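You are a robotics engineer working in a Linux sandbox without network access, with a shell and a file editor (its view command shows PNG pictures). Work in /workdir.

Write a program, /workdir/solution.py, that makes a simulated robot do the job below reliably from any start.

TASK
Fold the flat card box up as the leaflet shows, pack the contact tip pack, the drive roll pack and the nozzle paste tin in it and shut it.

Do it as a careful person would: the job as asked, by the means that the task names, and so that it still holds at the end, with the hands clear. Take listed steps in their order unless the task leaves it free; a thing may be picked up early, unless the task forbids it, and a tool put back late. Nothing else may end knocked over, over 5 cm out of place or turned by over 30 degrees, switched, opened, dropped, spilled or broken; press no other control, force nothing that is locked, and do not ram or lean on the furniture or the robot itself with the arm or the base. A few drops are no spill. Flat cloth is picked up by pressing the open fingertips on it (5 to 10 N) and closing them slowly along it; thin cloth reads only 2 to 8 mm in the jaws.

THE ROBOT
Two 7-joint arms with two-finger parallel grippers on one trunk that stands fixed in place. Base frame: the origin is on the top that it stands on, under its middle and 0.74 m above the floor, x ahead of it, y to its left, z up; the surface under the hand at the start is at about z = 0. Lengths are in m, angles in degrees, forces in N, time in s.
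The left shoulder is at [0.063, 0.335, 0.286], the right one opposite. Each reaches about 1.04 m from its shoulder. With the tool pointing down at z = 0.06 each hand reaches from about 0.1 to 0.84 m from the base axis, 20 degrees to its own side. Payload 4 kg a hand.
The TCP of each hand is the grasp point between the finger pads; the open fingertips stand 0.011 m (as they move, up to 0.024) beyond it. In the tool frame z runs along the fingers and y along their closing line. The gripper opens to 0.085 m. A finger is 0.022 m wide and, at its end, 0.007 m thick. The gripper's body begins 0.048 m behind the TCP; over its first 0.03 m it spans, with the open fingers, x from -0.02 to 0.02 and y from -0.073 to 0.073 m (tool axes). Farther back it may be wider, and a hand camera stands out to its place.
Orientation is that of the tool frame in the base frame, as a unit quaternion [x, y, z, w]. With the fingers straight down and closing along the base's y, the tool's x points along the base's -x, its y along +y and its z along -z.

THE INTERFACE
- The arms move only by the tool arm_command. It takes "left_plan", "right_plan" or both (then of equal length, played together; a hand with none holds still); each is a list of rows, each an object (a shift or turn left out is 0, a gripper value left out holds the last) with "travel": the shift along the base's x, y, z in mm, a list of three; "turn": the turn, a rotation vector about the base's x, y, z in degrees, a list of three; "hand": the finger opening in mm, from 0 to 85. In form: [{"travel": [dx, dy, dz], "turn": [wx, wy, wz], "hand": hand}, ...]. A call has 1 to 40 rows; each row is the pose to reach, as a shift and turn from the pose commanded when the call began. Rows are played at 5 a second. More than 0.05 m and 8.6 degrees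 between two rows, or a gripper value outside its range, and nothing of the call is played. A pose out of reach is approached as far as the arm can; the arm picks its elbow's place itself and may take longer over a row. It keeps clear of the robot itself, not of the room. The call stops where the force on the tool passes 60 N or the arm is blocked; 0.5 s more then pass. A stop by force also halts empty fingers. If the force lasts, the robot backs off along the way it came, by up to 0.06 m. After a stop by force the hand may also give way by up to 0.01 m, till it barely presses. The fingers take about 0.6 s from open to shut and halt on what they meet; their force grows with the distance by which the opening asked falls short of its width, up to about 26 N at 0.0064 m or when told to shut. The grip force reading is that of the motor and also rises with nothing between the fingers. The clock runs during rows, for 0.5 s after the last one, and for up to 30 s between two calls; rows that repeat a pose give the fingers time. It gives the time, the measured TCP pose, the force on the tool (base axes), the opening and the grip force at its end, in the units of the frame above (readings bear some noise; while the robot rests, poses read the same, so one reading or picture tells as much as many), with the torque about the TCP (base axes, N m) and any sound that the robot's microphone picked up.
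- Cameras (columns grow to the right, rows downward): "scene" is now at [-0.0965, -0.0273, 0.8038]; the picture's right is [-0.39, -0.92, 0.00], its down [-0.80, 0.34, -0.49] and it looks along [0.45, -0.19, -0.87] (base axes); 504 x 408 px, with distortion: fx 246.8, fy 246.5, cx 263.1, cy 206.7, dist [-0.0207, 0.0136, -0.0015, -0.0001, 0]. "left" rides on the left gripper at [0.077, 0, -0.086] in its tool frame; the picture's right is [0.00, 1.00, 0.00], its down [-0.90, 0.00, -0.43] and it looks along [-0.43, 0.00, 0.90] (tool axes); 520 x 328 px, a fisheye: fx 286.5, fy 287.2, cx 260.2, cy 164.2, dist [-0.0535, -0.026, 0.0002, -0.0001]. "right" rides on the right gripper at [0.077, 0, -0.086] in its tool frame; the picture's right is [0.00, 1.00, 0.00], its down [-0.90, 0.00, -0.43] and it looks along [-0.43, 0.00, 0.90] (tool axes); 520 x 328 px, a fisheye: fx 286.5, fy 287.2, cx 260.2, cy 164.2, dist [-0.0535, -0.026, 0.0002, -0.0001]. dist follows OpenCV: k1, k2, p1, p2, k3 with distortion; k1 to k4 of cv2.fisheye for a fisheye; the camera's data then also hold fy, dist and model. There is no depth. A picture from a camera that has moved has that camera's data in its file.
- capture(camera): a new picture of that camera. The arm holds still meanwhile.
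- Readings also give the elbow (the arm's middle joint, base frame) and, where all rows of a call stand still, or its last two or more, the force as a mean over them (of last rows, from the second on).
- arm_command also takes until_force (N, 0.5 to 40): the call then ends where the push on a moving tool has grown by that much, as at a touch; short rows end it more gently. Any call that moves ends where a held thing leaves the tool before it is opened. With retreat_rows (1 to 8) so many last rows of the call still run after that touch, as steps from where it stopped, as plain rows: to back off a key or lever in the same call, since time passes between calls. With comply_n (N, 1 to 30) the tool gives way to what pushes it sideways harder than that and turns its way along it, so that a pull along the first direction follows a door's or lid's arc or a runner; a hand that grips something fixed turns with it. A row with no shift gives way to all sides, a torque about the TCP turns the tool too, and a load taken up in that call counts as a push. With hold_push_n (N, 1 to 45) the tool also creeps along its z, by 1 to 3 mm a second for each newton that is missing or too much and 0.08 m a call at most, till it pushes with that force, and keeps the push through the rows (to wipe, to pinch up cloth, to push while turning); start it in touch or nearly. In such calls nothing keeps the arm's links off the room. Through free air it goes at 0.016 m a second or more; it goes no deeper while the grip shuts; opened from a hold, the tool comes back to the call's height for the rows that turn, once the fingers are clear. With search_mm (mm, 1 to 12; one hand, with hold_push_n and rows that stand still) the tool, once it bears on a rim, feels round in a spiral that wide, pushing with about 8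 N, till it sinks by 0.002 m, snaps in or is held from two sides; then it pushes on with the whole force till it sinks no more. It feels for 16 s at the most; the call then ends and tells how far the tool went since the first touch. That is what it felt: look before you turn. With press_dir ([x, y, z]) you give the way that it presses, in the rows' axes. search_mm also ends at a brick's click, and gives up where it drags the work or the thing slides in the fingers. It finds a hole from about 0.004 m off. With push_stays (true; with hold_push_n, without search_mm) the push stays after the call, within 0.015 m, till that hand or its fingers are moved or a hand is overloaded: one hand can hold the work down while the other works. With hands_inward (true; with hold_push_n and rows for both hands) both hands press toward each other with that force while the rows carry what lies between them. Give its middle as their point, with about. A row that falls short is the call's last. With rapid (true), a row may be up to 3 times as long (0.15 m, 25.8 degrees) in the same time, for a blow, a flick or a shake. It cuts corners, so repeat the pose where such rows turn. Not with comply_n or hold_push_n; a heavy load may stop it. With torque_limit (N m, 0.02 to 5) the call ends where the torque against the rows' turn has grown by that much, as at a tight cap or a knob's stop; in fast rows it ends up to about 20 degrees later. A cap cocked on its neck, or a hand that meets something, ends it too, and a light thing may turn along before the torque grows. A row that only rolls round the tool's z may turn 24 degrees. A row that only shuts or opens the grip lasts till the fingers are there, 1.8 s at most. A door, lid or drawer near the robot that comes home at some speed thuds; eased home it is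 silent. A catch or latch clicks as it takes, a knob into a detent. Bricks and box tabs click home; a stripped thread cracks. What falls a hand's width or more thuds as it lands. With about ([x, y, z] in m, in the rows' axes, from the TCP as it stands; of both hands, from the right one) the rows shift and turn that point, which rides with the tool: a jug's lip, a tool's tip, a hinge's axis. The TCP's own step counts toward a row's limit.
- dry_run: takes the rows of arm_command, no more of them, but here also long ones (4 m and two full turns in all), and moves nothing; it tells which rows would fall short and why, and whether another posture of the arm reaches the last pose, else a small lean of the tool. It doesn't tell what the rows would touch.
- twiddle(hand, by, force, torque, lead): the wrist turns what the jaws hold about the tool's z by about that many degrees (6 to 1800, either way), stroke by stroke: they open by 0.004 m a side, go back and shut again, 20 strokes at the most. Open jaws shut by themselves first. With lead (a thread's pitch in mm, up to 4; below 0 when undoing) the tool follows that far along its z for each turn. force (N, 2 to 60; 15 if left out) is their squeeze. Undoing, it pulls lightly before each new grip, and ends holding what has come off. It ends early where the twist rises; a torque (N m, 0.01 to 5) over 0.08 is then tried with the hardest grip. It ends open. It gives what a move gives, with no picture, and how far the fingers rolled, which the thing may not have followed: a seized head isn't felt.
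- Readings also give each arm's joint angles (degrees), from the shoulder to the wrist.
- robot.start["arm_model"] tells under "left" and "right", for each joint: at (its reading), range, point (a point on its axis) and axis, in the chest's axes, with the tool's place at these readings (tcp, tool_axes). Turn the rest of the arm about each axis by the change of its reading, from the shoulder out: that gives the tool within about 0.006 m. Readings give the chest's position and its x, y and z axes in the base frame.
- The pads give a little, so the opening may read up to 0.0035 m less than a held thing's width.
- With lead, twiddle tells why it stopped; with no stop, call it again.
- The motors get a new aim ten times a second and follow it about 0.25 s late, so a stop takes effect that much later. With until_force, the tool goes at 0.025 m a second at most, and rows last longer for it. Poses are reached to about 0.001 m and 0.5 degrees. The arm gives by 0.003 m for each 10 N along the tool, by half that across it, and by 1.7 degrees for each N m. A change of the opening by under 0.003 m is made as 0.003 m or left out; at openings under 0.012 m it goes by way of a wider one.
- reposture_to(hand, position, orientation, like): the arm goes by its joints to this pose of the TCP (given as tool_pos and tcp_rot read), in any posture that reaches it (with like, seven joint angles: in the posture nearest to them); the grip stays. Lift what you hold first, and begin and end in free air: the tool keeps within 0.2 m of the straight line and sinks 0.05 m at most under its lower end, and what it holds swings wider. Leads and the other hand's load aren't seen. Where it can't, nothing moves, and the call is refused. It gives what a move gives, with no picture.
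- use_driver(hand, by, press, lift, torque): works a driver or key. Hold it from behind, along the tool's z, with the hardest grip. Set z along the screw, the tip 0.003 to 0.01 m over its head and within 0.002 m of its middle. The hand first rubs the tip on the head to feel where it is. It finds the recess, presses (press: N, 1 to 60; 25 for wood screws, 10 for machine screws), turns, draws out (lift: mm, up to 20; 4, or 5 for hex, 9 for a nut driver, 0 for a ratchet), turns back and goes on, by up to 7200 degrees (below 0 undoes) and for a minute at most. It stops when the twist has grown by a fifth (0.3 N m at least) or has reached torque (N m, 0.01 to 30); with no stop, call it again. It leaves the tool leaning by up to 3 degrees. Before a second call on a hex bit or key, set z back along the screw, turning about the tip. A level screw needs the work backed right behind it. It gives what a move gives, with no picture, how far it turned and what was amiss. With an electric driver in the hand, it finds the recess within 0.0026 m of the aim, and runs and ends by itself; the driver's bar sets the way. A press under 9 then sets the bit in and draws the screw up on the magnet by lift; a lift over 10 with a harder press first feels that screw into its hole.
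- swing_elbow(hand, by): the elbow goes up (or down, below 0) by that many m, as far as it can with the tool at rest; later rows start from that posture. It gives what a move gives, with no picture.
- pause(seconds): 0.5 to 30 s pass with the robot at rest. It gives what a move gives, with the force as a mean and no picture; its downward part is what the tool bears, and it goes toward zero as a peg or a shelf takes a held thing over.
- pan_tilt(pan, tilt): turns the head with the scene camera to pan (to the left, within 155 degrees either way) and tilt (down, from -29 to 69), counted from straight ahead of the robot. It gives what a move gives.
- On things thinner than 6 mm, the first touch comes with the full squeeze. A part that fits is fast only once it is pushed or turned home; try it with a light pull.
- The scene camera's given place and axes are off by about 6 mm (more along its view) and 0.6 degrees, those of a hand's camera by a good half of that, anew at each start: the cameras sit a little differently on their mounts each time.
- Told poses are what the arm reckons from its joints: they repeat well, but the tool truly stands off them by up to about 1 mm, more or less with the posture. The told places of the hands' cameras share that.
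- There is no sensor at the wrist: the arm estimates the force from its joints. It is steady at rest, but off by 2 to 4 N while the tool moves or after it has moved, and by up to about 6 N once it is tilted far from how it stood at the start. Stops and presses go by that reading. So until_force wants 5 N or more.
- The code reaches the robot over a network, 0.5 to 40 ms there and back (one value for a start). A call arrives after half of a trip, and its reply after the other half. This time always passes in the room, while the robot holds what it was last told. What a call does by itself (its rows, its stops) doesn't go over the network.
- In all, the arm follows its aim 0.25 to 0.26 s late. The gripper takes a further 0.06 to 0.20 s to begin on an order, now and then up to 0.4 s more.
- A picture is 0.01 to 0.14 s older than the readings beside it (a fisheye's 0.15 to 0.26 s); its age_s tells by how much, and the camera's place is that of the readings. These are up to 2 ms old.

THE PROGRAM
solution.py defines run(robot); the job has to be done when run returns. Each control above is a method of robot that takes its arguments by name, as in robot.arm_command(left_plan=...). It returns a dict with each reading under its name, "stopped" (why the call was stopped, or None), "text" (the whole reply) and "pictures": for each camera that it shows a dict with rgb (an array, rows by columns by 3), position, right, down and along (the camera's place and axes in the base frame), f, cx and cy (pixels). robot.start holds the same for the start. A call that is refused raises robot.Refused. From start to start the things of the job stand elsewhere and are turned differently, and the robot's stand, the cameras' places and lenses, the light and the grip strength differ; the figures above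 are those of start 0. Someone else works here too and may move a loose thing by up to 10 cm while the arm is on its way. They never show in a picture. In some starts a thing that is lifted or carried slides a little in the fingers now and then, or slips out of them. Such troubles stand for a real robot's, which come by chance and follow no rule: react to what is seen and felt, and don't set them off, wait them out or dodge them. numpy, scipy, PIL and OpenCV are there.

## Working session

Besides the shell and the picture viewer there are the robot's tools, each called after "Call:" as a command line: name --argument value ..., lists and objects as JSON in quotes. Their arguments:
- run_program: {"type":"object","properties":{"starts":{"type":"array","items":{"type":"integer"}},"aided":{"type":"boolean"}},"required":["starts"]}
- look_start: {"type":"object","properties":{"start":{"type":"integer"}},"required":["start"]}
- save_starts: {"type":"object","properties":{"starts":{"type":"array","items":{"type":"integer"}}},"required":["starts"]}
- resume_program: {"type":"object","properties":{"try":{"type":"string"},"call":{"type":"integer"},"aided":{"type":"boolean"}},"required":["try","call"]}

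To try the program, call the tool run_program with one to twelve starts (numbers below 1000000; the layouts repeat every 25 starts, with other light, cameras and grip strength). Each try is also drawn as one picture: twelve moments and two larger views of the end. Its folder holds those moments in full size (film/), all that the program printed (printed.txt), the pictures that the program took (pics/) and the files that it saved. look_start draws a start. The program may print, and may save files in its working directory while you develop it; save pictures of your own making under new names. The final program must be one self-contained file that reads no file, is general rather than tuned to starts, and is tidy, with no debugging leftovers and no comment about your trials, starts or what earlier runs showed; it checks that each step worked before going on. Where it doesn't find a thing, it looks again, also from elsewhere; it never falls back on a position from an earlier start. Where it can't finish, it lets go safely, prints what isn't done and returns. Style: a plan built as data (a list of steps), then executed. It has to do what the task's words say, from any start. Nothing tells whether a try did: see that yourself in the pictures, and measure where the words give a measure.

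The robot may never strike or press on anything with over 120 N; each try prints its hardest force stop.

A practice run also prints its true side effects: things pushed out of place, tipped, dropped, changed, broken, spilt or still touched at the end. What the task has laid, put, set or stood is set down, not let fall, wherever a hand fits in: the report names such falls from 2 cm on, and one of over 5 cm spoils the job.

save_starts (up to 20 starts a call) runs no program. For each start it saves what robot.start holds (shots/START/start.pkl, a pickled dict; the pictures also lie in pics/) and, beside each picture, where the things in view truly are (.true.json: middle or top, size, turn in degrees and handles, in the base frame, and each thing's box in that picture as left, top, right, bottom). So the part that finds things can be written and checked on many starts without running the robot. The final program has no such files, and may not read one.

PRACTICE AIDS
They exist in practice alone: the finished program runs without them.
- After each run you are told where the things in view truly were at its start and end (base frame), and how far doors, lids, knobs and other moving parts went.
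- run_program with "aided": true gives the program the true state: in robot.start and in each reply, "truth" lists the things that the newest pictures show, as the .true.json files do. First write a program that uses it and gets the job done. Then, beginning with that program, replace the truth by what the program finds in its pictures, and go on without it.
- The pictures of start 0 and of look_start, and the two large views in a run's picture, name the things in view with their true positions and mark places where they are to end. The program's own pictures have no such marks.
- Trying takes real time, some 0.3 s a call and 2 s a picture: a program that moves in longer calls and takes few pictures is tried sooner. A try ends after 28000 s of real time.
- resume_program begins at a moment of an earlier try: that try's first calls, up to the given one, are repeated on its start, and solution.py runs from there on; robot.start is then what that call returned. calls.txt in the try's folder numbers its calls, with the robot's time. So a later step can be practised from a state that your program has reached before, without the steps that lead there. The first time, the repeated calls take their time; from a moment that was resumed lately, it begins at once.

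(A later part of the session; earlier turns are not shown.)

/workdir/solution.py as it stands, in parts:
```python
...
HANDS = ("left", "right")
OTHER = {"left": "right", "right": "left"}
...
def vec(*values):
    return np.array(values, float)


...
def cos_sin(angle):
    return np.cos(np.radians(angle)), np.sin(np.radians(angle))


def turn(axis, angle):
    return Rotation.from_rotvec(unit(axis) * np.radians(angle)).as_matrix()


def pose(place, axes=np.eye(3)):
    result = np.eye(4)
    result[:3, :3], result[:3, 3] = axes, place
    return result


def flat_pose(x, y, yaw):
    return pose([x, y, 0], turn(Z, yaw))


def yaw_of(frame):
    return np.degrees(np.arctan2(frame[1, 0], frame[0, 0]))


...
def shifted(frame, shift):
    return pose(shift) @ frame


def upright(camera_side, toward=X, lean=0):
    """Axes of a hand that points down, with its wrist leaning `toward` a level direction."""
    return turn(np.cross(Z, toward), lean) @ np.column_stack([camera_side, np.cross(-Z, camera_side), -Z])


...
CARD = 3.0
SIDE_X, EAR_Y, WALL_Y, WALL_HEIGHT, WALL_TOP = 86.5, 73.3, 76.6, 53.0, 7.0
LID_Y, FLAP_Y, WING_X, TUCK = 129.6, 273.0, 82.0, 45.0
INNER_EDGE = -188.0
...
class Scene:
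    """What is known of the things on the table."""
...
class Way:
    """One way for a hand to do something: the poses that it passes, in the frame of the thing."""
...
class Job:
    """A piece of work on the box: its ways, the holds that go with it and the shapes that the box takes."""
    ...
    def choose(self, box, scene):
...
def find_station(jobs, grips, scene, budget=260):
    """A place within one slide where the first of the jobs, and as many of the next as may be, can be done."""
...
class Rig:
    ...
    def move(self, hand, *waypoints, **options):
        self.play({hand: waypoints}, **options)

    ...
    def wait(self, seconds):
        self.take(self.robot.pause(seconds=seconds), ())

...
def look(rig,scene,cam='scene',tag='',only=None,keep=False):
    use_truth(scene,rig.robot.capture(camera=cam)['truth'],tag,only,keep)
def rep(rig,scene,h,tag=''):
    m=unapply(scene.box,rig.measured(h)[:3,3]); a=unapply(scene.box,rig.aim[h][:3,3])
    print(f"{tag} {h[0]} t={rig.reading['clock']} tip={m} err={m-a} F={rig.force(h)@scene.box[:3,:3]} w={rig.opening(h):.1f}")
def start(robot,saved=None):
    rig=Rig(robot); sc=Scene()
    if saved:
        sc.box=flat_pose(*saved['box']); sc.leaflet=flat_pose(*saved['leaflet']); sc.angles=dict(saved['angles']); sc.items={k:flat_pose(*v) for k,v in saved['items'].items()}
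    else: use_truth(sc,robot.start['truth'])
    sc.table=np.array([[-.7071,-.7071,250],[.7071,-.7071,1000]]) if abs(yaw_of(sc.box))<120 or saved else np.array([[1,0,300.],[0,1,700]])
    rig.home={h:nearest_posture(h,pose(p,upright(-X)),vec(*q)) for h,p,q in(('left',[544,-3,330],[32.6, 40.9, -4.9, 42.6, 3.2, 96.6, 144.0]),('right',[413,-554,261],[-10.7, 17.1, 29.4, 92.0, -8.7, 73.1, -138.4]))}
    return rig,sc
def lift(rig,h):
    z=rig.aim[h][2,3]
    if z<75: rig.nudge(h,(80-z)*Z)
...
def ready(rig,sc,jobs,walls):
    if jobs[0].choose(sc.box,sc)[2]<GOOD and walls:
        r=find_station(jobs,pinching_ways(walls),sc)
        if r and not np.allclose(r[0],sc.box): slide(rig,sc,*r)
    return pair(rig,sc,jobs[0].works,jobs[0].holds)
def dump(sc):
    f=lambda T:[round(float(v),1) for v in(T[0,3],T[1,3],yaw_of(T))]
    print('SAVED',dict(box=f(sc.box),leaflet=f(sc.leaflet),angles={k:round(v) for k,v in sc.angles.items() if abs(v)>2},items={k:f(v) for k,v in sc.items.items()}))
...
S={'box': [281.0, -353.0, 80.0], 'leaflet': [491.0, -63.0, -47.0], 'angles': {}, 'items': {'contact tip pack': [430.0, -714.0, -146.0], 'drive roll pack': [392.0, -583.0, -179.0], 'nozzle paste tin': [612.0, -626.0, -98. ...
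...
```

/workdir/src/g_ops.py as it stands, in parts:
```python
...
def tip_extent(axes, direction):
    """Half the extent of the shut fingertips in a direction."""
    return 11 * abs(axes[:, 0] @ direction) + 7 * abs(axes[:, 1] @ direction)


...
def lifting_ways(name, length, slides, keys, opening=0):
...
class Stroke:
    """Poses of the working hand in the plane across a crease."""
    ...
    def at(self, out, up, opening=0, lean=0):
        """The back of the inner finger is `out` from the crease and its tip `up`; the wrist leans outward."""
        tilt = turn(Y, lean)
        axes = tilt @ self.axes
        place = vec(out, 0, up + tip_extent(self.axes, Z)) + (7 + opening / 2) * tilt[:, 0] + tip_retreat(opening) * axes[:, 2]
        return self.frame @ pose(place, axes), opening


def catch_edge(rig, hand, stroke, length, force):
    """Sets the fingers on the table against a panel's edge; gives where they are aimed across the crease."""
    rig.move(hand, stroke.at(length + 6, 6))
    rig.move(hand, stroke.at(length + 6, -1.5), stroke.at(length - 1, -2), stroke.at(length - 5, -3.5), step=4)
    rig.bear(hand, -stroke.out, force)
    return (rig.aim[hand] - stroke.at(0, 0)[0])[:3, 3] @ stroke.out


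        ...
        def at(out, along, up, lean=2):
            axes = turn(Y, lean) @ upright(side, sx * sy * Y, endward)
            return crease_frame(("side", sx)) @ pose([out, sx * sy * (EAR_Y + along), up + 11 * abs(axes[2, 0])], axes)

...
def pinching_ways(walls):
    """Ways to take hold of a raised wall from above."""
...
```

```bash
cd /workdir; cat src/g_ops.py; cat dev/debug.py dev/base.py dev/e.py
```

```text
# ---------------------------------------------------------------- ways to work on the box

def crease_frame(name, slide=0):
    """On the table under a crease of the flat blank, with x toward the panel's free edge."""
    panel = PANELS[name]
    along = np.cross(Z, panel.out)
    return pose(panel.hinge * vec(1, 1, 0) + slide * along, np.column_stack([panel.out, along, Z]))


def tip_extent(axes, direction):
    """Half the extent of the shut fingertips in a direction."""
    return 11 * abs(axes[:, 0] @ direction) + 7 * abs(axes[:, 1] @ direction)


def stances(camera_sides, leans=(0, -12, 12, -24, 24)):
    """Hand axes for work on a crease along y, each with its cost."""
    return [(upright(side, Y, lean), abs(lean) / 160) for side in camera_sides for lean in leans]


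def holding_ways(points, states):
    """Ways to press the card down with shut fingers, clear of the panels in all of the states."""
    ways = []
    for (x, y), lean, bearing, spin in product(points, (12, 26, 40), range(0, 360, 45), range(0, 360, 90)):
        axes = upright(turn(Z, bearing + spin) @ X, turn(Z, bearing) @ X, lean)
        down = pose([x, y, CARD + tip_extent(axes, Z)], axes)
        ways.append(Way(np.array([shifted(down, 75 * Z), down]), cost=lean / 300))
    poses = np.array([[shifted(way.poses[1], rise * Z) for rise in (0, 25, 50)] for way in ways])
    balls, room = hand_balls(poses, 0), np.inf
    for angles in states:
        frames = panel_frames(angles)
        for name, block in zip(PANELS, panel_blocks(angles)):
            if frames[name][2, 2] < 0.99:
                room = np.minimum(room, (block_distance(balls, *block) - HAND_BALLS[:, 3]).min((1, 2)))
    return [way for way, clear in zip(ways, np.broadcast_to(room, len(ways)) > 5) if clear]


def lifting_ways(name, length, slides, keys, opening=0):
    ways = []
    for slide, (axes, cost) in product(slides, stances((Y, -Y))):
        frame = crease_frame(name, slide)
        poses = [frame @ pose([out, 0, up], axes) for out, up in [(length + 14, 80), (length + 14, 3)] + keys]
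        ways.append(Way(np.array(poses), opening, cost + abs(slide) / 600, {"frame": frame, "axes": axes}))
    return ways


class Stroke:
    """Poses of the working hand in the plane across a crease."""

    def __init__(self, way, box):
        self.frame, self.axes = box @ way.detail["frame"], way.detail["axes"]
        self.out = self.frame[:3, 0]

    def at(self, out, up, opening=0, lean=0):
        """The back of the inner finger is `out` from the crease and its tip `up`; the wrist leans outward."""
        tilt = turn(Y, lean)
        axes = tilt @ self.axes
        place = vec(out, 0, up + tip_extent(self.axes, Z)) + (7 + opening / 2) * tilt[:, 0] + tip_retreat(opening) * axes[:, 2]
        return self.frame @ pose(place, axes), opening


def catch_edge(rig, hand, stroke, length, force):
    """Sets the fingers on the table against a panel's edge; gives where they are aimed across the crease."""
    rig.move(hand, stroke.at(length + 6, 6))
    rig.move(hand, stroke.at(length + 6, -1.5), stroke.at(length - 1, -2), stroke.at(length - 5, -3.5), step=4)
    rig.bear(hand, -stroke.out, force)
    return (rig.aim[hand] - stroke.at(0, 0)[0])[:3, 3] @ stroke.out


def fold_over(rig, hand, stroke, length, angle, dwell, force=13, radius=36):
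    def on_face(a):
        cosine, sine = cos_sin(a)
        return stroke.at(radius * cosine - 0.8 * sine, 1.5 + radius * sine + 0.8 * cosine)

    reach = catch_edge(rig, hand, stroke, length, force)
    arc = [stroke.at(reach * cosine, reach * sine) for cosine, sine in zip(*cos_sin(np.arange(0, 56, 5)))]
    rig.move(hand, *arc, *map(on_face, np.linspace(80, angle, 8)), step=8)
    rig.insist(hand)
    rig.wait(dwell)
    print('   overfold',rig.force(hand),(rig.measured(hand)-on_face(angle)[0])[:3,3]@stroke.frame[:3,:3])
    rig.move(hand, *map(on_face, np.linspace(angle, 80, 5)[1:]), stroke.at(22, 32), stroke.at(22, 80))


def ear_ways(sx, sy):
    """The shut fingers sweep an ear in by its foot; then they open and squeeze it flat against the side."""
    ways = []
    for side, (outward, endward, cost) in product((Y, -Y), ((18, 0, 0), (18, 12, .03), (18, 24, .12), (24, -8, .15))):
        def at(out, along, up, lean=2):
            axes = turn(Y, lean) @ upright(side, sx * sy * Y, endward)
            return crease_frame(("side", sx)) @ pose([out, sx * sy * (EAR_Y + along), up + 11 * abs(axes[2, 0])], axes)

        def sweep(angle, opening=0):
            (cosine, sine), late = cos_sin(angle), np.clip((angle - 35) / 30, 0, 1)
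            radius = 46 - 4 * late
            return at(9 - radius * sine - 7 * late + opening / 2, 12.5 + radius * cosine, 11 + 13 * late,
                      outward + (2 - outward) * late), opening

        shut = (at(-2, -34, 26), 0)
        moves = [
            [(at(74, 42, 75, outward), 0), at(54, 42, 12, outward)],
            [sweep(angle) for angle in range(-39, 66, 13)],
            [sweep(65, opening) for opening in (14, 28, 42, 56, 64, 64)],
            [sweep(80, 64), sweep(90, 64), at(-8, 2, 25)] + [(at(out, along, 26), opening) for out, along, opening in (
                (-14, -4, 52), (-15, -12, 48), (-14, -20, 42), (-10, -27, 30), (-6, -32, 16))] + [shut, shut, shut],
            [(at(-2, -34, 26), 36), at(-2, -34, 26), at(-8, -36, 36), *[at(-21, -36, 36)] * 4, at(-8, -36, 50), at(-2, -36, 85)]]
        keys = [moves[0][0][0], moves[0][1], sweep(45)[0], sweep(90, 64)[0], shut[0], moves[-1][-1]]
        ways.append(Way(np.array(keys), 40, cost, {"moves": moves}))
    return ways


def carried(frame, waypoints):
    return [(frame @ point[0], point[1]) if isinstance(point, tuple) else frame @ point for point in waypoints]


def fold_ear(rig, hand, way, box, peek):
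    for k, waypoints in enumerate(way.detail["moves"]):
        rig.move(hand, *carried(box, waypoints), step=30 if k == 0 else 12)
        if k in (2, 3): peek()


def pinching_ways(walls):
    """Ways to take hold of a raised wall from above."""
    ways = []
    for name, slide, (axes, cost) in product(walls, (0, -25, 25), stances((Y, -Y), (0, -15, 15, -30, 30))):
        grip = crease_frame(name, slide) @ pose([-3.5 * (name == "front"), 0, 22 + tip_extent(axes, Z)], axes)
        ways.append(Way(np.array([shifted(grip, 62 * Z), grip]), 45, cost + abs(slide) / 500))
    return ways


def roll_front(rig, hand, stroke, peek):
    reach = catch_edge(rig, hand, stroke, -INNER_EDGE - WALL_Y, 12)
    kink = [stroke.at(56.5 + (reach - 56.5) * cosine, (reach - 56.5) * sine) for cosine, sine in zip(*cos_sin(np.arange(0, 85, 6)))]
    arc = [stroke.at(96 * cosine, 96 * sine - 20) for cosine, sine in zip(*cos_sin(np.arange(20, 66, 5)))]
    for part in (kink, [stroke.at(116, 40), stroke.at(116, 6), stroke.at(102, 6)], arc[:5], arc[5:], [stroke.at(20, 80)], [stroke.at(-12, 86)],
                 [stroke.at(-20, 86, 14, 4), stroke.at(-28, 83, 30, 8), stroke.at(-34, 79, 44, 12), stroke.at(-38, 74, 58, 15), stroke.at(-38, 74, 58, 15)],
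                 [stroke.at(-43, 60, 58, 15)], [stroke.at(-44, 52, 48, 15), stroke.at(-43, 46, 40, 15)],
                 [stroke.at(-38, 34, 32, 12)], [stroke.at(-30, 25, 24, 6), stroke.at(-23, 21, 17, 2)],
                 [stroke.at(-10.5, 20, 0), stroke.at(-10.5, 20, 0)],
                 [stroke.at(-10.5, 14, 0), stroke.at(-10.5, 14, 0)], [stroke.at(-10.5, 8, 0), stroke.at(-10.5, 8, 0)],
                 [stroke.at(-25.5, 12, 30), stroke.at(-25.5, 20, 30), stroke.at(-25.5, 85, 30)]):
        rig.move(hand, *part, step=8)
        peek()
np.set_printoptions(precision=1,suppress=True,linewidth=150)
def log_reply(rig,o):
    import json
    if not hasattr(rig.robot,'st'):
        with open('/workdir/contact.txt','a') as f:
            for h in HANDS: f.write(json.dumps(dict(h=h,aim=rig.aim[h].round(4).tolist(),m=rig.measured(h).round(4).tolist(),F=list(o[h+'_contact_force']),T=list(o[h+'_torque']),q=list(o[h+'_joint angles']),stop=o['stopped']))+'\n')
    for l in o['text'].split('\n'):
        k=l.split(':')[0]
        if k in('clock','chest position','chest axes','head pan, tilt') or k.startswith(('left_','right_')) or 'joints allow' in k or 'as much as was asked' in l or not l: continue
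        print('   !',l[:170])
def log_stride(rig,h,q):
    d=np.array(rig.reading[h+'_joint angles'])-q
    if np.abs(d).max()>12 or VERBOSE: print('  stride',h,rig.reading['clock'],np.round(q),'off',np.round(d))
VERBOSE=False
TN={'front wall':'front','wall top':'top','inner wall':'inner','back wall':'back','lid':'lid','lid flap':'flap'}
for _n,_s in(('right',1),('left',-1)):
    TN[_n+' side']=('side',_s); TN[_n+' lid wing']=('wing',_s); TN[_n+' front ear']=('ear',_s,-1); TN[_n+' back ear']=('ear',_s,1)
def short(k): return k if isinstance(k,str) else 'RL'[k[1]<0]+('' if len(k)<3 else 'bf'[k[2]<0])+k[0]
def use_truth(scene,T,tag='',only=None,keep=False):
    out=[]
    for t in T:
        if 'centre' not in t: continue
        n=t['name']; f=flat_pose(t['centre'][0]*1000,t['centre'][1]*1000,t.get('yaw',0))
        if 'now' in t:
            k=TN[n[14:]]; scene.angles[k]=t['now']
            if abs(t['now'])>1.5 and (only is None or any(o in short(k) for o in only)): out.append(f"{short(k)}={t['now']:.0f}")
        elif n=='flat card box':
            if scene.box is not None:
                d=unapply(scene.box,f[:3,3]); a=wrap(yaw_of(f)-yaw_of(scene.box))
                if np.linalg.norm(d)>1.5 or abs(a)>1.1 or t['tilt']: out.append(f"MOVED {d[:2]} {a:.0f} tilt {t['tilt']}")
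            if not keep: scene.box=f
        elif n=='leaflet': scene.leaflet=f
        elif n in ITEMS: scene.items[n]=f
    if tag is not None: print('  look',tag,' '.join(sorted(out)))
def look(rig,scene,cam='scene',tag='',only=None,keep=False):
    use_truth(scene,rig.robot.capture(camera=cam)['truth'],tag,only,keep)
def rep(rig,scene,h,tag=''):
    m=unapply(scene.box,rig.measured(h)[:3,3]); a=unapply(scene.box,rig.aim[h][:3,3])
    print(f"{tag} {h[0]} t={rig.reading['clock']} tip={m} err={m-a} F={rig.force(h)@scene.box[:3,:3]} w={rig.opening(h):.1f}")
def start(robot,saved=None):
    rig=Rig(robot); sc=Scene()
    if saved:
        sc.box=flat_pose(*saved['box']); sc.leaflet=flat_pose(*saved['leaflet']); sc.angles=dict(saved['angles']); sc.items={k:flat_pose(*v) for k,v in saved['items'].items()}
    else: use_truth(sc,robot.start['truth'])
    sc.table=np.array([[-.7071,-.7071,250],[.7071,-.7071,1000]]) if abs(yaw_of(sc.box))<120 or saved else np.array([[1,0,300.],[0,1,700]])
    rig.home={h:nearest_posture(h,pose(p,upright(-X)),vec(*q)) for h,p,q in(('left',[544,-3,330],[32.6, 40.9, -4.9, 42.6, 3.2, 96.6, 144.0]),('right',[413,-554,261],[-10.7, 17.1, 29.4, 92.0, -8.7, 73.1, -138.4]))}
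    return rig,sc
def lift(rig,h):
    z=rig.aim[h][2,3]
    if z<75: rig.nudge(h,(80-z)*Z)
def go(rig,sc,goals):
    order=list(goals)
    for plan in (order,order[::-1]):
        if rig.travel(plan[0],goals[plan[0]],sc):
            if len(plan)==1 or rig.travel(plan[1],goals[plan[1]],sc): return
    h=OTHER[order[0]]
    assert rig.travel(h,rig.home[h],sc)
    for h in order: assert rig.travel(h,goals[h],sc)
held={}
def pair(rig,sc,works,holds,force=24):
    w,h,m=best_pair(works,holds,sc.box,sc)
    if held:
        keep=[x for x in holds if np.allclose(x.poses,held['way'].poses)]
        w2,h2,m2=best_pair(works,keep,sc.box,sc) if keep else (None,None,-9)
        if m2>max(m-.25,0) and h2.hand==held['way'].hand:
            print('pair keep',round(m2,2),w2.hand,w2.poses[1][:3,3],w2.poses[1][:3,2]); lift(rig,w2.hand)
            if rig.travel(w2.hand,w2.joints[0],sc): return w2
    print('pair',round(m,2),w.hand,w.poses[1][:3,3],w.poses[1][:3,2],'hold',h.poses[1][:3,3],h.poses[1][:3,2])
    for x in HANDS: lift(rig,x)
    if rig.opening(h.hand)>3: rig.grip(h.hand,0)
    go(rig,sc,{h.hand:h.joints[0],w.hand:w.joints[0]})
    rig.move(h.hand,shifted(sc.box@h.poses[1],8*Z)); rig.nudge(h.hand,-12*Z,step=5); rig.bear(h.hand,-Z,force)
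    held['way']=h; look(rig,sc,w.hand,None)
    return w

def slide(rig,sc,goal,w):
    print('slide',w.hand,round(w.merit,2),unapply(sc.box,goal[:3,3]),round(wrap(yaw_of(goal)-yaw_of(sc.box))))
    for x in HANDS: lift(rig,x)
    held.clear(); o=OTHER[w.hand]
    if body_gap(body_balls(w.hand,w.joints,45),rig.body(o)[None]).min()<30: assert rig.travel(o,rig.home[o],sc)
    go(rig,sc,{w.hand:w.joints[0]}); g=w.detail['grip']; h=w.hand
    rig.move(h,(w.poses[0],45),w.poses[0],w.poses[1]); rig.grip(h,0)
    rig.move(h,*[between(sc.box,goal,t)@g for t in np.linspace(0,1,9)[1:]],step=15)
    rig.grip(h,30); rig.move(h,w.poses[-1]); sc.box=goal
    look(rig,sc,h,'slid')
def ready(rig,sc,jobs,walls):
    if jobs[0].choose(sc.box,sc)[2]<GOOD and walls:
        r=find_station(jobs,pinching_ways(walls),sc)
        if r and not np.allclose(r[0],sc.box): slide(rig,sc,*r)
    return pair(rig,sc,jobs[0].works,jobs[0].holds)
def dump(sc):
    f=lambda T:[round(float(v),1) for v in(T[0,3],T[1,3],yaw_of(T))]
    print('SAVED',dict(box=f(sc.box),leaflet=f(sc.leaflet),angles={k:round(v) for k,v in sc.angles.items() if abs(v)>2},items={k:f(v) for k,v in sc.items.items()}))
def tray_jobs():
    pts=list(product((-50,-25,0,25,50),(-45,0,45))); A={}; jobs=[]
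    for sx in(1,-1):
        n=('side',sx); E={('ear',sx,sy):-28 for sy in(1,-1)}; st=[{**A,n:a} for a in(0,45,90,115,140)]+[{**A,n:a,**{k:b for k in E}} for a,b in((155,-60),(120,-30),(90,-30))]
        jobs.append((n,Job(lifting_ways(n,53,(0,-30,30),[(10,35),(-22,22),(30,80)]),holding_ways(pts,st),st))); A[n]=90; A.update(E)
    for sx,sy in product((-1,1),(1,-1)):
        n=('ear',sx,sy); st=[{**A,n:a} for a in(-28,0,45,90,130,170)]
        jobs.append((n,Job(ear_ways(sx,sy),holding_ways(pts,st),st))); A[n]=90
    st=[{**A,'front':a,'top':b,'inner':b} for a,b in((0,0),(45,10),(90,0),(90,25),(90,45),(90,70))]
    jobs.append(('front',Job(lifting_ways('front',111.4,(0,-15,15),[(60,70),(20,88),(-12,58),(-3,22),(-3,85)],56),holding_ways(pts,st),st)))
    return jobs
def run_tray(rig,sc,first=0):
    jobs=tray_jobs()
    for i,(n,job) in list(enumerate(jobs))[first:]:
        if n=='front': dump(sc)
        w=ready(rig,sc,[j for _,j in jobs[i:]],[k for k in(('side',1),('side',-1)) if sc.angles.get(k,0)>50])
        if n[0]=='side':
            fold_over(rig,w.hand,Stroke(w,sc.box),53,158,5); look(rig,sc,w.hand,'side'); sc.angles[n]=90; sc.angles.update({('ear',n[1],sy):-28 for sy in(1,-1)})
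        elif n[0]=='ear':
            def peek(): pass
            fold_ear(rig,w.hand,w,sc.box,peek); rig.wait(.5); look(rig,sc,w.hand,'ear'); sc.angles[n]=90
        else:
            def peek(): rep(rig,sc,w.hand); look(rig,sc,w.hand,keep=True,only=['front','top','inner','side','fear'])
            roll_front(rig,w.hand,Stroke(w,sc.box),peek)
S={'box': [281.0, -353.0, 80.0], 'leaflet': [491.0, -63.0, -47.0], 'angles': {}, 'items': {'contact tip pack': [430.0, -714.0, -146.0], 'drive roll pack': [392.0, -583.0, -179.0], 'nozzle paste tin': [612.0, -626.0, -98.0]}}
def stroke_of(rig,sc,h,name,L,slides,*at):
    c=[Stroke(w,sc.box) for w in lifting_ways(name,L,slides,[])]
    st=min(c,key=lambda s:sum(apart(s.at(*at)[0],rig.aim[h]))); print(apart(st.at(*at)[0],rig.aim[h])); return st
def run(robot):
    import os; print(os.getcwd())
    rig,sc=start(robot,S); use_truth(sc,robot.start['truth']); h='right'
    st=stroke_of(rig,sc,h,'front',111.4,(0,-15,15),-43,60,58,15)
    for part in ([(-49,52,58,15),(-51,45,50,12)],[(-49,36,45,6),(-45,28,41,0)],[(-41,21,38,-5),(-37,16,35,-8)],[(-30,16,27,-6),(-24,17,20,-4)],[(-19,18,14,-2),(-15.5,19,10,0),(-15.5,19,10,0)],[(-14,19,7,0)]*2,[(-14,14,7,0)]*2,[(-25.5,14,30,0)]*2+[(-25.5,85,30,0)]):
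        rig.move(h,*[st.at(*p) for p in part],step=8)
        rep(rig,sc,h); look(rig,sc,h,keep=True,only=['front','top','inner','side'])
```

```bash
cd /workdir; ls runs/038_start12 runs/038_start12/film; tail -5 runs/038_start12/calls.txt; cat runs/038_start12/printed.txt | tail -30; cat dev/mk.sh dev/mock.py dev/cam.py
```

```text
runs/038_start12:
calls.txt
film
film.png
pics
printed.txt
solution.py

runs/038_start12/film:
00_0s.png
01_23s.png
02_43s.png
03_65s.png
04_84s.png
05_106s.png
06_127s.png
07_152s.png
08_181s.png
09_202s.png
10_239s.png
11_275s.png
143 270.2 s capture
144 271.2 s arm_command
145 271.2 s capture
146 274.6 s arm_command
147 274.6 s capture
/workdir/runs/038_start12
  look  Lbear=92 Lfear=94 Lside=85 MOVED [-20.1 -53.3] 8 tilt 0 Rbear=94 Rfear=93 Rside=85 front=85 inner=19 top=71
(np.float64(2.6677135335170634), np.float64(0.6572857410025016))
 r t=264.9 tip=[-14.8 -57.   37.2] err=[-0.4 -0.7 -0.6] F=[-0.2 -2.2  2.3] w=50.8
  look  Lside=89 Rside=89 front=90 inner=18 top=90
 r t=265.8 tip=[-14.3 -59.   28.3] err=[ 0.3  0.1 -0.4] F=[-0.2 -0.3  4.8] w=40.7
  look  Lside=90 Rside=90 front=90 inner=34 top=98
 r t=266.8 tip=[-14.6 -64.   20.9] err=[ 0.3 -0.   0. ] F=[-0.5 -0.9  4.2] w=36.3
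  look  Lside=90 Rside=90 front=90 inner=51 top=98
 r t=267.8 tip=[-15.1 -68.9  20.5] err=[-0.   0.6 -0.1] F=[1.2 1.  4. ] w=22.9
  look  Lside=90 Rside=90 front=89 inner=79 top=85
 r t=269.0 tip=[-15.  -71.3  21.5] err=[ 0.1  1.8 -0. ] F=[-0.1  3.2  4.2] w=13.7
  look  Lside=90 Rside=90 front=89 inner=101 top=72
 r t=270.2 tip=[-15.  -72.6  21.3] err=[ 0.1  0.5 -0.2] F=[0.7 1.2 3.8] w=10.5
  look  Lside=90 Rside=90 front=90 inner=108 top=70
 r t=271.2 tip=[-15.  -73.5  20.1] err=[ 0.1 -0.4  3.6] F=[ 2.   3.2 12.5] w=9.7
  look  Lside=90 Rside=90 front=90 inner=100 top=80
   ! heard: click, click
 r t=274.6 tip=[-15.1 -73.1  86. ] err=[-0.2 -0.  -0.8] F=[-0.2 -1.1 -0.4] w=30.0
  look  Lside=90 Rside=90 front=90 inner=99 top=80
#!/bin/bash
cd /workdir; cat src/[a-e]_*.py src/g_*.py dev/debug.py dev/base.py dev/e.py > solution.py
"""Kinematic stand-in for the robot: catches crashes and unreachable rows."""
import sys, pickle, json, numpy as np, runpy, time
from scipy.spatial.transform import Rotation as Rot
G=runpy.run_path('/workdir/solution.py')
class Mock:
    class Refused(Exception): pass
    def __init__(s,n):
        s.start=pickle.load(open(f'/workdir/shots/{n}/start.pkl','rb'))
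        s.start['truth']=json.load(open(f'/workdir/shots/{n}/pics/000_scene.true.json'))['things']
        s.st={k:v for k,v in s.start.items()}; s.n=0; s.t=0; s.st['truth']=[]
    def reply(s):
        s.n+=1; o=dict(s.st); o.update(stopped=None,text='',clock=round(s.t,1)); return o
    def put(s,h,p,R,like=None):
        T=G['pose'](np.array(p)*1000+24*R[:,2],R)
        q=G['nearest_posture'](h,T,np.array(like if like is not None else s.st[h+'_joint angles']))
        m=np.minimum(q-G['JOINT_LOW'],G['JOINT_HIGH']-q).min()
        if m<2 or G['inverse'](h,T)[2]<2: print('REACH',s.n+1,h,np.round(p,3),round(m),file=sys.stderr)
        s.st[h+'_tool_pos']=list(p); s.st[h+'_tcp_rot']=Rot.from_matrix(R).as_quat().tolist(); s.st[h+'_joint angles']=q
    def arm_command(s,**k):
        for h in('left','right'):
            rows=k.get(h+'_plan')
            if not rows: continue
            p=np.array(s.st[h+'_tool_pos']); R=Rot.from_quat(s.st[h+'_tcp_rot']).as_matrix(); last=np.zeros(3)
            for i,r in enumerate(rows):
                t=np.array(r.get('travel',[0,0,0])); assert np.linalg.norm(t-last)<=50.01; last=t
                assert 0<=r.get('hand',0)<=85
                if 'hand' in r: s.st[h+'_gripper_width']=r['hand']/1000
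                if i%3==0 or i==len(rows)-1: s.put(h,p+t/1000,Rot.from_rotvec(np.radians(r.get('turn',[0,0,0]))).as_matrix()@R)
            s.t+=.5+.2*len(rows)
        return s.reply()
    def reposture_to(s,hand,position,orientation,like=None):
        s.t+=1+np.abs(np.array(like)-s.st[hand+'_joint angles']).max()/30
        s.put(hand,position,Rot.from_quat(orientation).as_matrix(),like); return s.reply()
    def pause(s,seconds): s.t+=seconds; return s.reply()
    def capture(s,camera): return s.reply()
    def pan_tilt(s,pan,tilt): return s.reply()
G['Rig'].bear=lambda s,h,d,f: s.nudge(h,d*5) or 5
m=Mock(int(sys.argv[1])); t=time.time()
G['run'](m)
print('mock ok',m.n,'calls',round(m.t),'s; cpu',round(time.time()-t))
import numpy as np, json, cv2
from PIL import Image
def load(path):
    d=json.load(open(path[:-4]+'.json'))
    for k in('position','right','down','along','dist'): d[k]=np.array(d[k],float)
    d['rgb']=np.array(Image.open(path).convert('RGB'))
    return d
def project(c,P):
    P=np.asarray(P,float)-c['position']
    x,y,z=P@c['right'],P@c['down'],P@c['along']
    k=c['dist']
    if c['model']=='fisheye':
        r=np.hypot(x,y)+1e-12; t=np.arctan2(r,z); t2=t*t
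        s=t*(1+t2*(k[0]+t2*(k[1]+t2*(k[2]+t2*k[3]))))/r
        u,v=x*s,y*s
        u=np.where(t<1.35,u,1e3)
    else:
        zz=np.maximum(z,1e-3); a,b=x/zz,y/zz; r2=a*a+b*b
        g=1+r2*(k[0]+r2*(k[1]+r2*k[4]))
        u=a*g+2*k[2]*a*b+k[3]*(r2+2*a*a); v=b*g+k[2]*(r2+2*b*b)+2*k[3]*a*b
    return np.stack([c['cx']+c['f']*u,c['cy']+c['fy']*v],-1)
def ortho(c,o,yaw,xr,yr,res,z):
    ex=np.array([np.cos(yaw),np.sin(yaw),0]); ey=np.array([-np.sin(yaw),np.cos(yaw),0])
    X,Y=np.meshgrid(np.arange(xr[0],xr[1],res),np.arange(yr[1],yr[0],-res))
    P=np.array([o[0],o[1],z])+X[...,None]*ex+Y[...,None]*ey
    uv=project(c,P).astype(np.float32)
    return cv2.remap(c['rgb'],uv[...,0],uv[...,1],cv2.INTER_CUBIC)
```

View /workdir/pics/leaf.png

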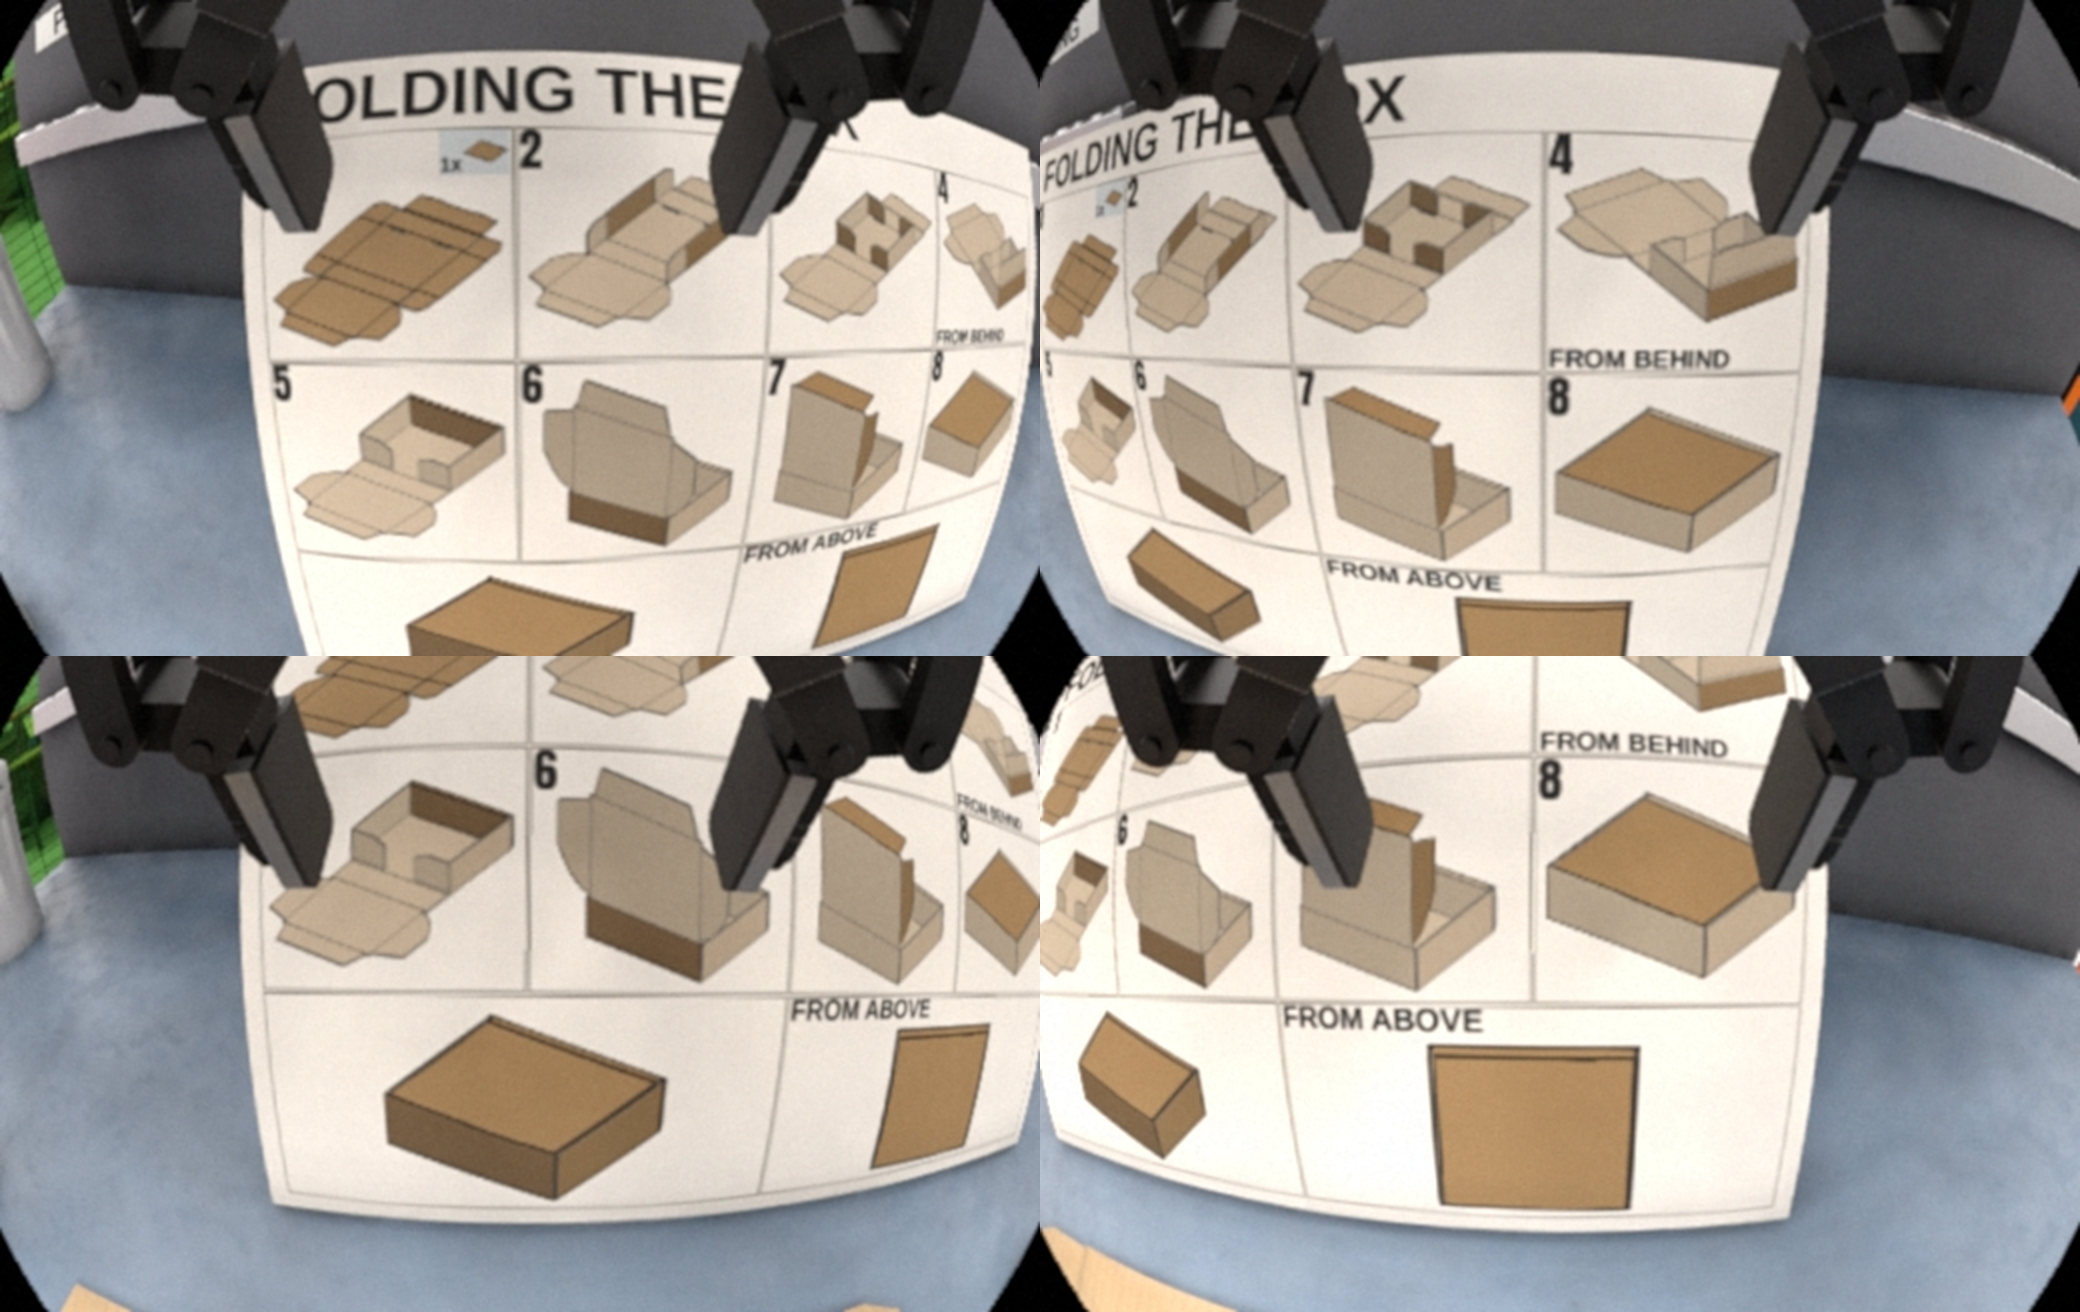

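```bash
cd /workdir
python3 - <<'E'
s=open('src/g_ops.py').read()
i=s.index('def roll_front')
s=s[:i]+'''def arc(stroke, centre, radius, angles, opening=0):
    return [stroke.at(centre[0] + radius * cosine, centre[1] + radius * sine, opening) for cosine, sine in zip(*cos_sin(angles))]


ROLL_OVER = [(20, 80), (-12, 86), (-20, 86, 14, 4), (-28, 83, 30, 8), (-34, 79, 44, 12), (-38, 74, 58, 15), (-38, 74, 58, 15),
             (-43, 60, 58, 15), (-49, 52, 58, 15), (-51, 45, 50, 12), (-49, 36, 45, 6), (-45, 28, 41), (-41, 21, 38, -5),
             (-37, 16, 35, -8), (-30, 16, 27, -6), (-24, 17, 20, -4), (-19, 18, 14, -2), *[(-15.5, 19, 10)] * 2,
             *[(-14, 19, 7)] * 2, *[(-14, 12, 7)] * 2, *[(-25.5, 14, 30)] * 2, (-25.5, 85, 30)]


def roll_front(rig, hand, stroke, peek):
    reach = catch_edge(rig, hand, stroke, -INNER_EDGE - WALL_Y, 12)
    rig.move(hand, *arc(stroke, (56.5, 0), reach - 56.5, np.arange(0, 85, 6)), stroke.at(116, 40), stroke.at(116, 6),
             stroke.at(102, 6), *arc(stroke, (0, -20), 96, np.arange(20, 66, 5)), step=8)
    rig.move(hand, *[stroke.at(*point) for point in ROLL_OVER], step=8)


def ledge_ways():
    """Ways to press on the top of the double front wall, leaning away from the lid."""
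    ways = []
    for x, lean, side in product((0, -30, 30, -60, 60), (22, 32, 42), (X, -X, Y, -Y)):
        axes = upright(side, -Y, lean)
        across = turn(X, lean) @ Y
        down = pose(vec(x, -WALL_Y - CARD / 2, WALL_HEIGHT + CARD) - (tip_extent(axes, across) - 5) * across, axes)
        ways.append(Way(np.array([shifted(down, 50 * Z), down]), cost=abs(x) / 500))
    return ways


def raise_back(rig, hand, stroke, peek):
    """Tips the flap up for a handle, stands the back wall and lid upright by it and lets them down again."""
    span = FLAP_Y - WALL_Y
    reach = catch_edge(rig, hand, stroke, TUCK, 12)
    rig.move(hand, *arc(stroke, (0, 0), reach, np.arange(0, 85, 6)), stroke.at(10, 52), step=8)
    peek()
    rig.move(hand, stroke.at(-2, 60, 45), stroke.at(-2, 60, 45), stroke.at(-2, 5, 45), step=15)
    peek()
    rig.move(hand, *[stroke.at(45 * cosine + 1.5 - 7 - opening, 45 * sine - 22, opening) for cosine, sine, opening in
                     zip(*cos_sin(np.linspace(38, 88, 8)), np.linspace(45, 14, 8))], step=8)
    peek()
    rig.move(hand, *[stroke.at(-7, 18, 0)] * 4)
    peek()
    rise = arc(stroke, (-span - 7, 18), span, np.arange(0, 91, 6))
    rig.move(hand, *rise[:8]); peek()
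    rig.move(hand, *rise[8:]); peek()
    rig.move(hand, *rise[:3:-1]); peek()
    rig.move(hand, (rise[4][0], 40), (rise[4][0], 40), shifted(rise[4][0], 60 * Z))
'''
open('src/g_ops.py','w').write(s)
E
cat > dev/e.py <<'E'
TRAY={'front':90,'top':90,'inner':90,**{('side',s):90 for s in(1,-1)},**{('ear',s,t):90 for s in(1,-1) for t in(1,-1)}}
def run(robot):
    rig,sc=start(robot,S); sc.box=flat_pose(330,-382,88); sc.angles=dict(TRAY)
    for h in HANDS: lift(rig,h)
    look(rig,sc,'scene')
    A=dict(TRAY); span=FLAP_Y-WALL_Y
    st=[{**A,'back':b,'flap':90-b} for b in(0,30,60,90)]+[A]
    keys=[(0,20)]+[(span*(np.cos(a)-1),20+span*np.sin(a)) for a in np.radians([30,60,90])]
    job=Job(lifting_ways('flap',45,(0,-25,25),keys,45),ledge_ways(),st)
    w=ready(rig,sc,[job],[('side',1),('side',-1),'front'])
    def peek(): rep(rig,sc,w.hand); look(rig,sc,'scene',keep=True,only=['front','top','inner','back','lid','flap'])
    peek(); rep(rig,sc,OTHER[w.hand])
    raise_back(rig,w.hand,Stroke(w,sc.box),peek); rig.wait(.5); peek(); dump(sc)
E
dev/mk.sh; python3 - <<'E'
import runpy,numpy as np
G=runpy.run_path('/workdir/solution.py'); globals().update(G)
sc=Scene(box=flat_pose(330,-382,88),leaflet=flat_pose(*S['leaflet']),angles=dict(TRAY),items={k:flat_pose(*v) for k,v in S['items'].items()},table=np.array([[-.7071,-.7071,250],[.7071,-.7071,1000]]))
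A=dict(TRAY); span=FLAP_Y-WALL_Y
st=[{**A,'back':b,'flap':90-b} for b in(0,30,60,90)]+[A]
keys=[(0,20)]+[(span*(np.cos(a)-1),20+span*np.sin(a)) for a in np.radians([30,60,90])]
job=Job(lifting_ways('flap',45,(0,-25,25),keys,45),ledge_ways(),st)
import time;t=time.time()
print(job.choose(sc.box,sc)[2])
r=find_station([job],pinching_ways([('side',1),('side',-1),'front']),sc); print(r and (r[0][:2,3],yaw_of(r[0]),job.choose(r[0],sc)[2],job.choose(r[0],sc)[0].hand),time.time()-t)
E
```

```text
-9
(array([ 330., -382.]), np.float64(128.0), np.float64(0.8205409737662359), 'right') 1.6692755222320557
```

Call:
resume_program --try "runs/038_start12" --call 147 --aided true

```text
start 12: the program ran to its end; ended at 350 s after 48 calls; force stops 0; side effects: none; picture: runs/039_start12/film.png
truly, at the start (base frame, m): flat card box middle [0.281, -0.35, 0.002], turned 39.0 degrees; contact tip pack middle [0.43, -0.714, 0.009], turned -146.0 degrees; flat card box inside top [0.28, -0.348, 0.003], turned 39.0 degrees; drive roll pack middle [0.392, -0.583, 0.009], turned -179.0 degrees; nozzle paste tin middle [0.612, -0.626, 0.01], turned -98.0 degrees; leaflet middle [0.491, -0.063, 0.133], turned -47.0 degrees; flat card box inner wall middle [0.383, -0.476, 0.002], turned to -0.0 degrees (shut 90.0, open 0.0); flat card box wall top middle [0.365, -0.453, 0.002], turned to -0.0 degrees (shut 90.0, open 0.0); flat card box front wall middle [0.346, -0.43, 0.002], turned to -0.0 degrees (shut 90.0, open 0.0); flat card box right front ear middle [0.434, -0.358, 0.002], turned to -0.0 degrees (shut 90.0, open 0.0); flat card box left front ear middle [0.258, -0.5, 0.002], turned to -0.0 degrees (shut 90.0, open 0.0); flat card box right side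 middle [0.369, -0.278, 0.002], turned to -0.0 degrees (shut 90.0, open 0.0); flat card box left side middle [0.193, -0.421, 0.002], turned to -0.0 degrees (shut 90.0, open 0.0); flat card box right back ear middle [0.305, -0.199, 0.002], turned to 0.0 degrees (shut 90.0, open 0.0)
truly, at the end (base frame, m): flat card box middle [0.334, -0.38, 0.002], turned 129.0 degrees; contact tip pack middle [0.43, -0.714, 0.009], turned -146.0 degrees; flat card box inside top [0.332, -0.381, 0.003], turned 129.0 degrees; drive roll pack middle [0.392, -0.583, 0.009], turned -179.0 degrees; nozzle paste tin middle [0.612, -0.626, 0.01], turned -98.0 degrees; flat card box right front ear middle [0.354, -0.289, 0.028], turned to 89.6 degrees (shut 90.0, open 0.0); flat card box wall top middle [0.39, -0.333, 0.055], turned to 80.5 degrees (shut 90.0, open 0.0); flat card box front wall middle [0.393, -0.331, 0.028], turned to 89.6 degrees (shut 90.0, open 0.0); flat card box inner wall middle [0.387, -0.336, 0.03], turned to 98.6 degrees (shut 90.0, open 0.0); flat card box lid flap middle [0.127, -0.55, 0.096], turned to 39.3 degrees (shut 90.0, open 0.0); flat card box right side middle [0.279, -0.313, 0.028], turned to 90.2 degrees (shut 90.0, open 0.0); flat card box left front ear middle [0.426, -0.377, 0.028], turned to 89.6 degrees (shut 90.0, open 0.0); flat card box lid middle [0.185, -0.502, 0.049], turned to 2.1 degrees (shut 90.0, open 0.0); flat card box right back ear middle [0.242, -0.381, 0.028], turned to 93.3 degrees (shut 90.0, open 0.0); flat card box left side middle [0.388, -0.447, 0.028], turned to 90.2 degrees (shut 90.0, open 0.0); flat card box right lid wing middle [0.118, -0.425, 0.05], turned to 0.9 degrees (shut 90.0, open 0.0)
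truly, parts that move: flat card box inner wall turns from 90 (shut) to 0 (open) degrees: -0 at the start, -0 to 108.5 on the way, 98.6 at the end; flat card box wall top turns from 90 (shut) to 0 (open) degrees: -0 at the start, -0 to 97.6 on the way, 80.5 at the end; flat card box front wall turns from 90 (shut) to 0 (open) degrees: -0 at the start, -0 to 90.6 on the way, 89.6 at the end; flat card box right front ear turns from 90 (shut) to 0 (open) degrees: -0 at the start, -0 to 93.6 on the way, 89.6 at the end; flat card box left front ear turns from 90 (shut) to 0 (open) degrees: -0 at the start, -0 to 93.5 on the way, 89.6 at the end; flat card box right side turns from 90 (shut) to 0 (open) degrees: -0 at the start, -0 to 90.3 on the way, 90.2 at the end; flat card box left side turns from 90 (shut) to 0 (open) degrees: -0 at the start, -0 to 90.3 on the way, 90.2 at the end; flat card box right back ear turns from 90 (shut) to 0 (open) degrees: 0 at the start, 0 to 93.5 on the way, 93.3 at the end
  look  Lbear=92 Lfear=90 Lside=90 MOVED [4.  1.1] 0 tilt 0 Rbear=94 Rfear=90 Rside=90 front=90 inner=99 top=80
slide left 0.92 [0. 0. 0.] 40
  look slid Lbear=92 Lside=90 Rbear=93 Rfear=90 Rside=90 front=90 inner=99 top=80
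pair 0.82 right [  0. 332.   3.] [ 0.2  0.  -1. ] hold [ 60.  -80.   55.3] [ 0.   0.4 -0.9]
 r t=323.6 tip=[  1.2 329.1  80.5] err=[-0.6 -0.3  0.5] F=[-0.9 -1.8  0.3] w=30.0
  look  front=90 inner=99 top=80
 l t=323.6 tip=[ 59.6 -81.7  45.8] err=[-2.1  0.9 19. ] F=[ 9.3 -3.3 23.4] w=0.0
 r t=332.2 tip=[  0.  290.2  54.5] err=[0.  0.2 0.2] F=[-1.   0.2 -0.5] w=0.0
  look  MOVED [-2.9 -5.3] 0 tilt 0 flap=63 front=91 inner=99 lid=4 top=80
 r t=334.6 tip=[  1.  301.9   6.5] err=[0.6 1.4 1.3] F=[0.3 3.5 4.2] w=48.7
  look  MOVED [-2.9 -5.3] 0 tilt 0 flap=49 front=90 inner=99 lid=-6 top=80
   ! stopped in row 9 (right hand): the held thing left the tool; the commanded pose is now the measured one
 r t=338.1 tip=[ -0.9 269.9  25.6] err=[-0.8  0.9  0.1] F=[-0.3  1.7  1.7] w=30.4
  look  MOVED [-2.7 -6.7] 1 tilt 0 flap=75 front=90 inner=99 top=80
 r t=339.5 tip=[ -0.8 273.8  21.9] err=[-0.8  0.8  1.6] F=[-2.5  2.5  5.4] w=30.4
  look  MOVED [-3.5 -6.1] 1 tilt 1 flap=72 front=90 inner=99 lid=-4 top=80
   ! stopped in row 4 (right hand): the held thing left the tool; the commanded pose is now the measured one
 r t=342.3 tip=[  0.4 222.6 152.6] err=[0.4 0.1 0.9] F=[-1.4  0.6  0.4] w=30.4
  look  MOVED [-2.6 -1.7] 1 tilt 5 flap=59 front=90 inner=99 lid=15 top=80
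 r t=344.5 tip=[  0.2  76.4 216.3] err=[ 0.2 -0.2 -0.4] F=[ 0.  -0.1  0. ] w=30.4
  look  MOVED [-3.7 -4.7] 2 tilt 1 flap=49 front=90 inner=99 lid=15 top=80
 r t=347.5 tip=[  0.1 256.6 100. ] err=[ 0.1  0.5 -0.2] F=[0.1 0.3 0.1] w=30.4
  look  MOVED [-2.1 -6. ] 1 tilt 0 flap=51 front=90 inner=99 lid=3 top=80
 r t=350.1 tip=[  0.4 255.8 159.7] err=[ 0.4 -0.3 -0.5] F=[-0.3 -1.4  0.6] w=39.9
  look  MOVED [-2.9 -5.3] 1 tilt 0 flap=39 front=90 inner=99 lid=2 top=80
SAVED {'box': [328.0, -381.0, 128.0], 'leaflet': [491.0, -63.0, -47.0], 'angles': {'front': 90, 'top': 80, 'inner': 99, ('side', 1): 90, ('side', -1): 90, ('ear', 1, 1): 93, ('ear', 1, -1): 90, ('ear', -1, 1): 92, ('ear', -1, -1): 90, 'lid': 2, 'flap': 39}, 'items': {'contact tip pack': [430.0, -714.0, -146.0], 'drive roll pack': [392.0, -583.0, -179.0], 'nozzle paste tin': [612.0, -626.0, -98.0]}}
```

```bash
cd /workdir; ls runs/039_start12/pics | tail -30; ls runs/039_start12/film; grep -n "" runs/039_start12/calls.txt | tail -32
```

```text
179_right.json
179_right.png
181_scene.json
181_scene.png
192_left.json
192_left.png
205_right.json
205_right.png
206_scene.json
206_scene.png
212_scene.json
212_scene.png
214_scene.json
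214_scene.png
217_scene.json
217_scene.png
219_scene.json
219_scene.png
222_scene.json
222_scene.png
224_scene.json
224_scene.png
226_scene.json
226_scene.png
229_scene.json
229_scene.png
00_263s.png
01_276s.png
02_293s.png
03_324s.png
04_332s.png
05_335s.png
06_338s.png
07_340s.png
08_342s.png
09_348s.png
10_350s.png
11_350s.png
164:164 317.9 s reposture_to
165:165 318.9 s arm_command
166:166 320.0 s arm_command
167:167 320.9 s arm_command
168:168 321.9 s arm_command
169:169 322.8 s arm_command
170:170 323.6 s arm_command
171:171 323.6 s capture
172:172 323.7 s capture
173:173 324.8 s arm_command
174:174 326.5 s arm_command
175:175 327.3 s arm_command
176:176 328.0 s arm_command
177:177 332.2 s arm_command
178:178 332.2 s capture
179:179 334.6 s arm_command
180:180 334.6 s capture
181:181 337.4 s arm_command
182:182 338.1 s arm_command
183:183 338.1 s capture
184:184 339.5 s arm_command
185:185 339.5 s capture
186:186 340.7 s arm_command
187:187 342.3 s arm_command
188:188 342.3 s capture
189:189 344.5 s arm_command
190:190 344.5 s capture
191:191 347.5 s arm_command
192:192 347.5 s capture
193:193 349.0 s arm_command
194:194 350.1 s pause
195:195 350.1 s capture
```

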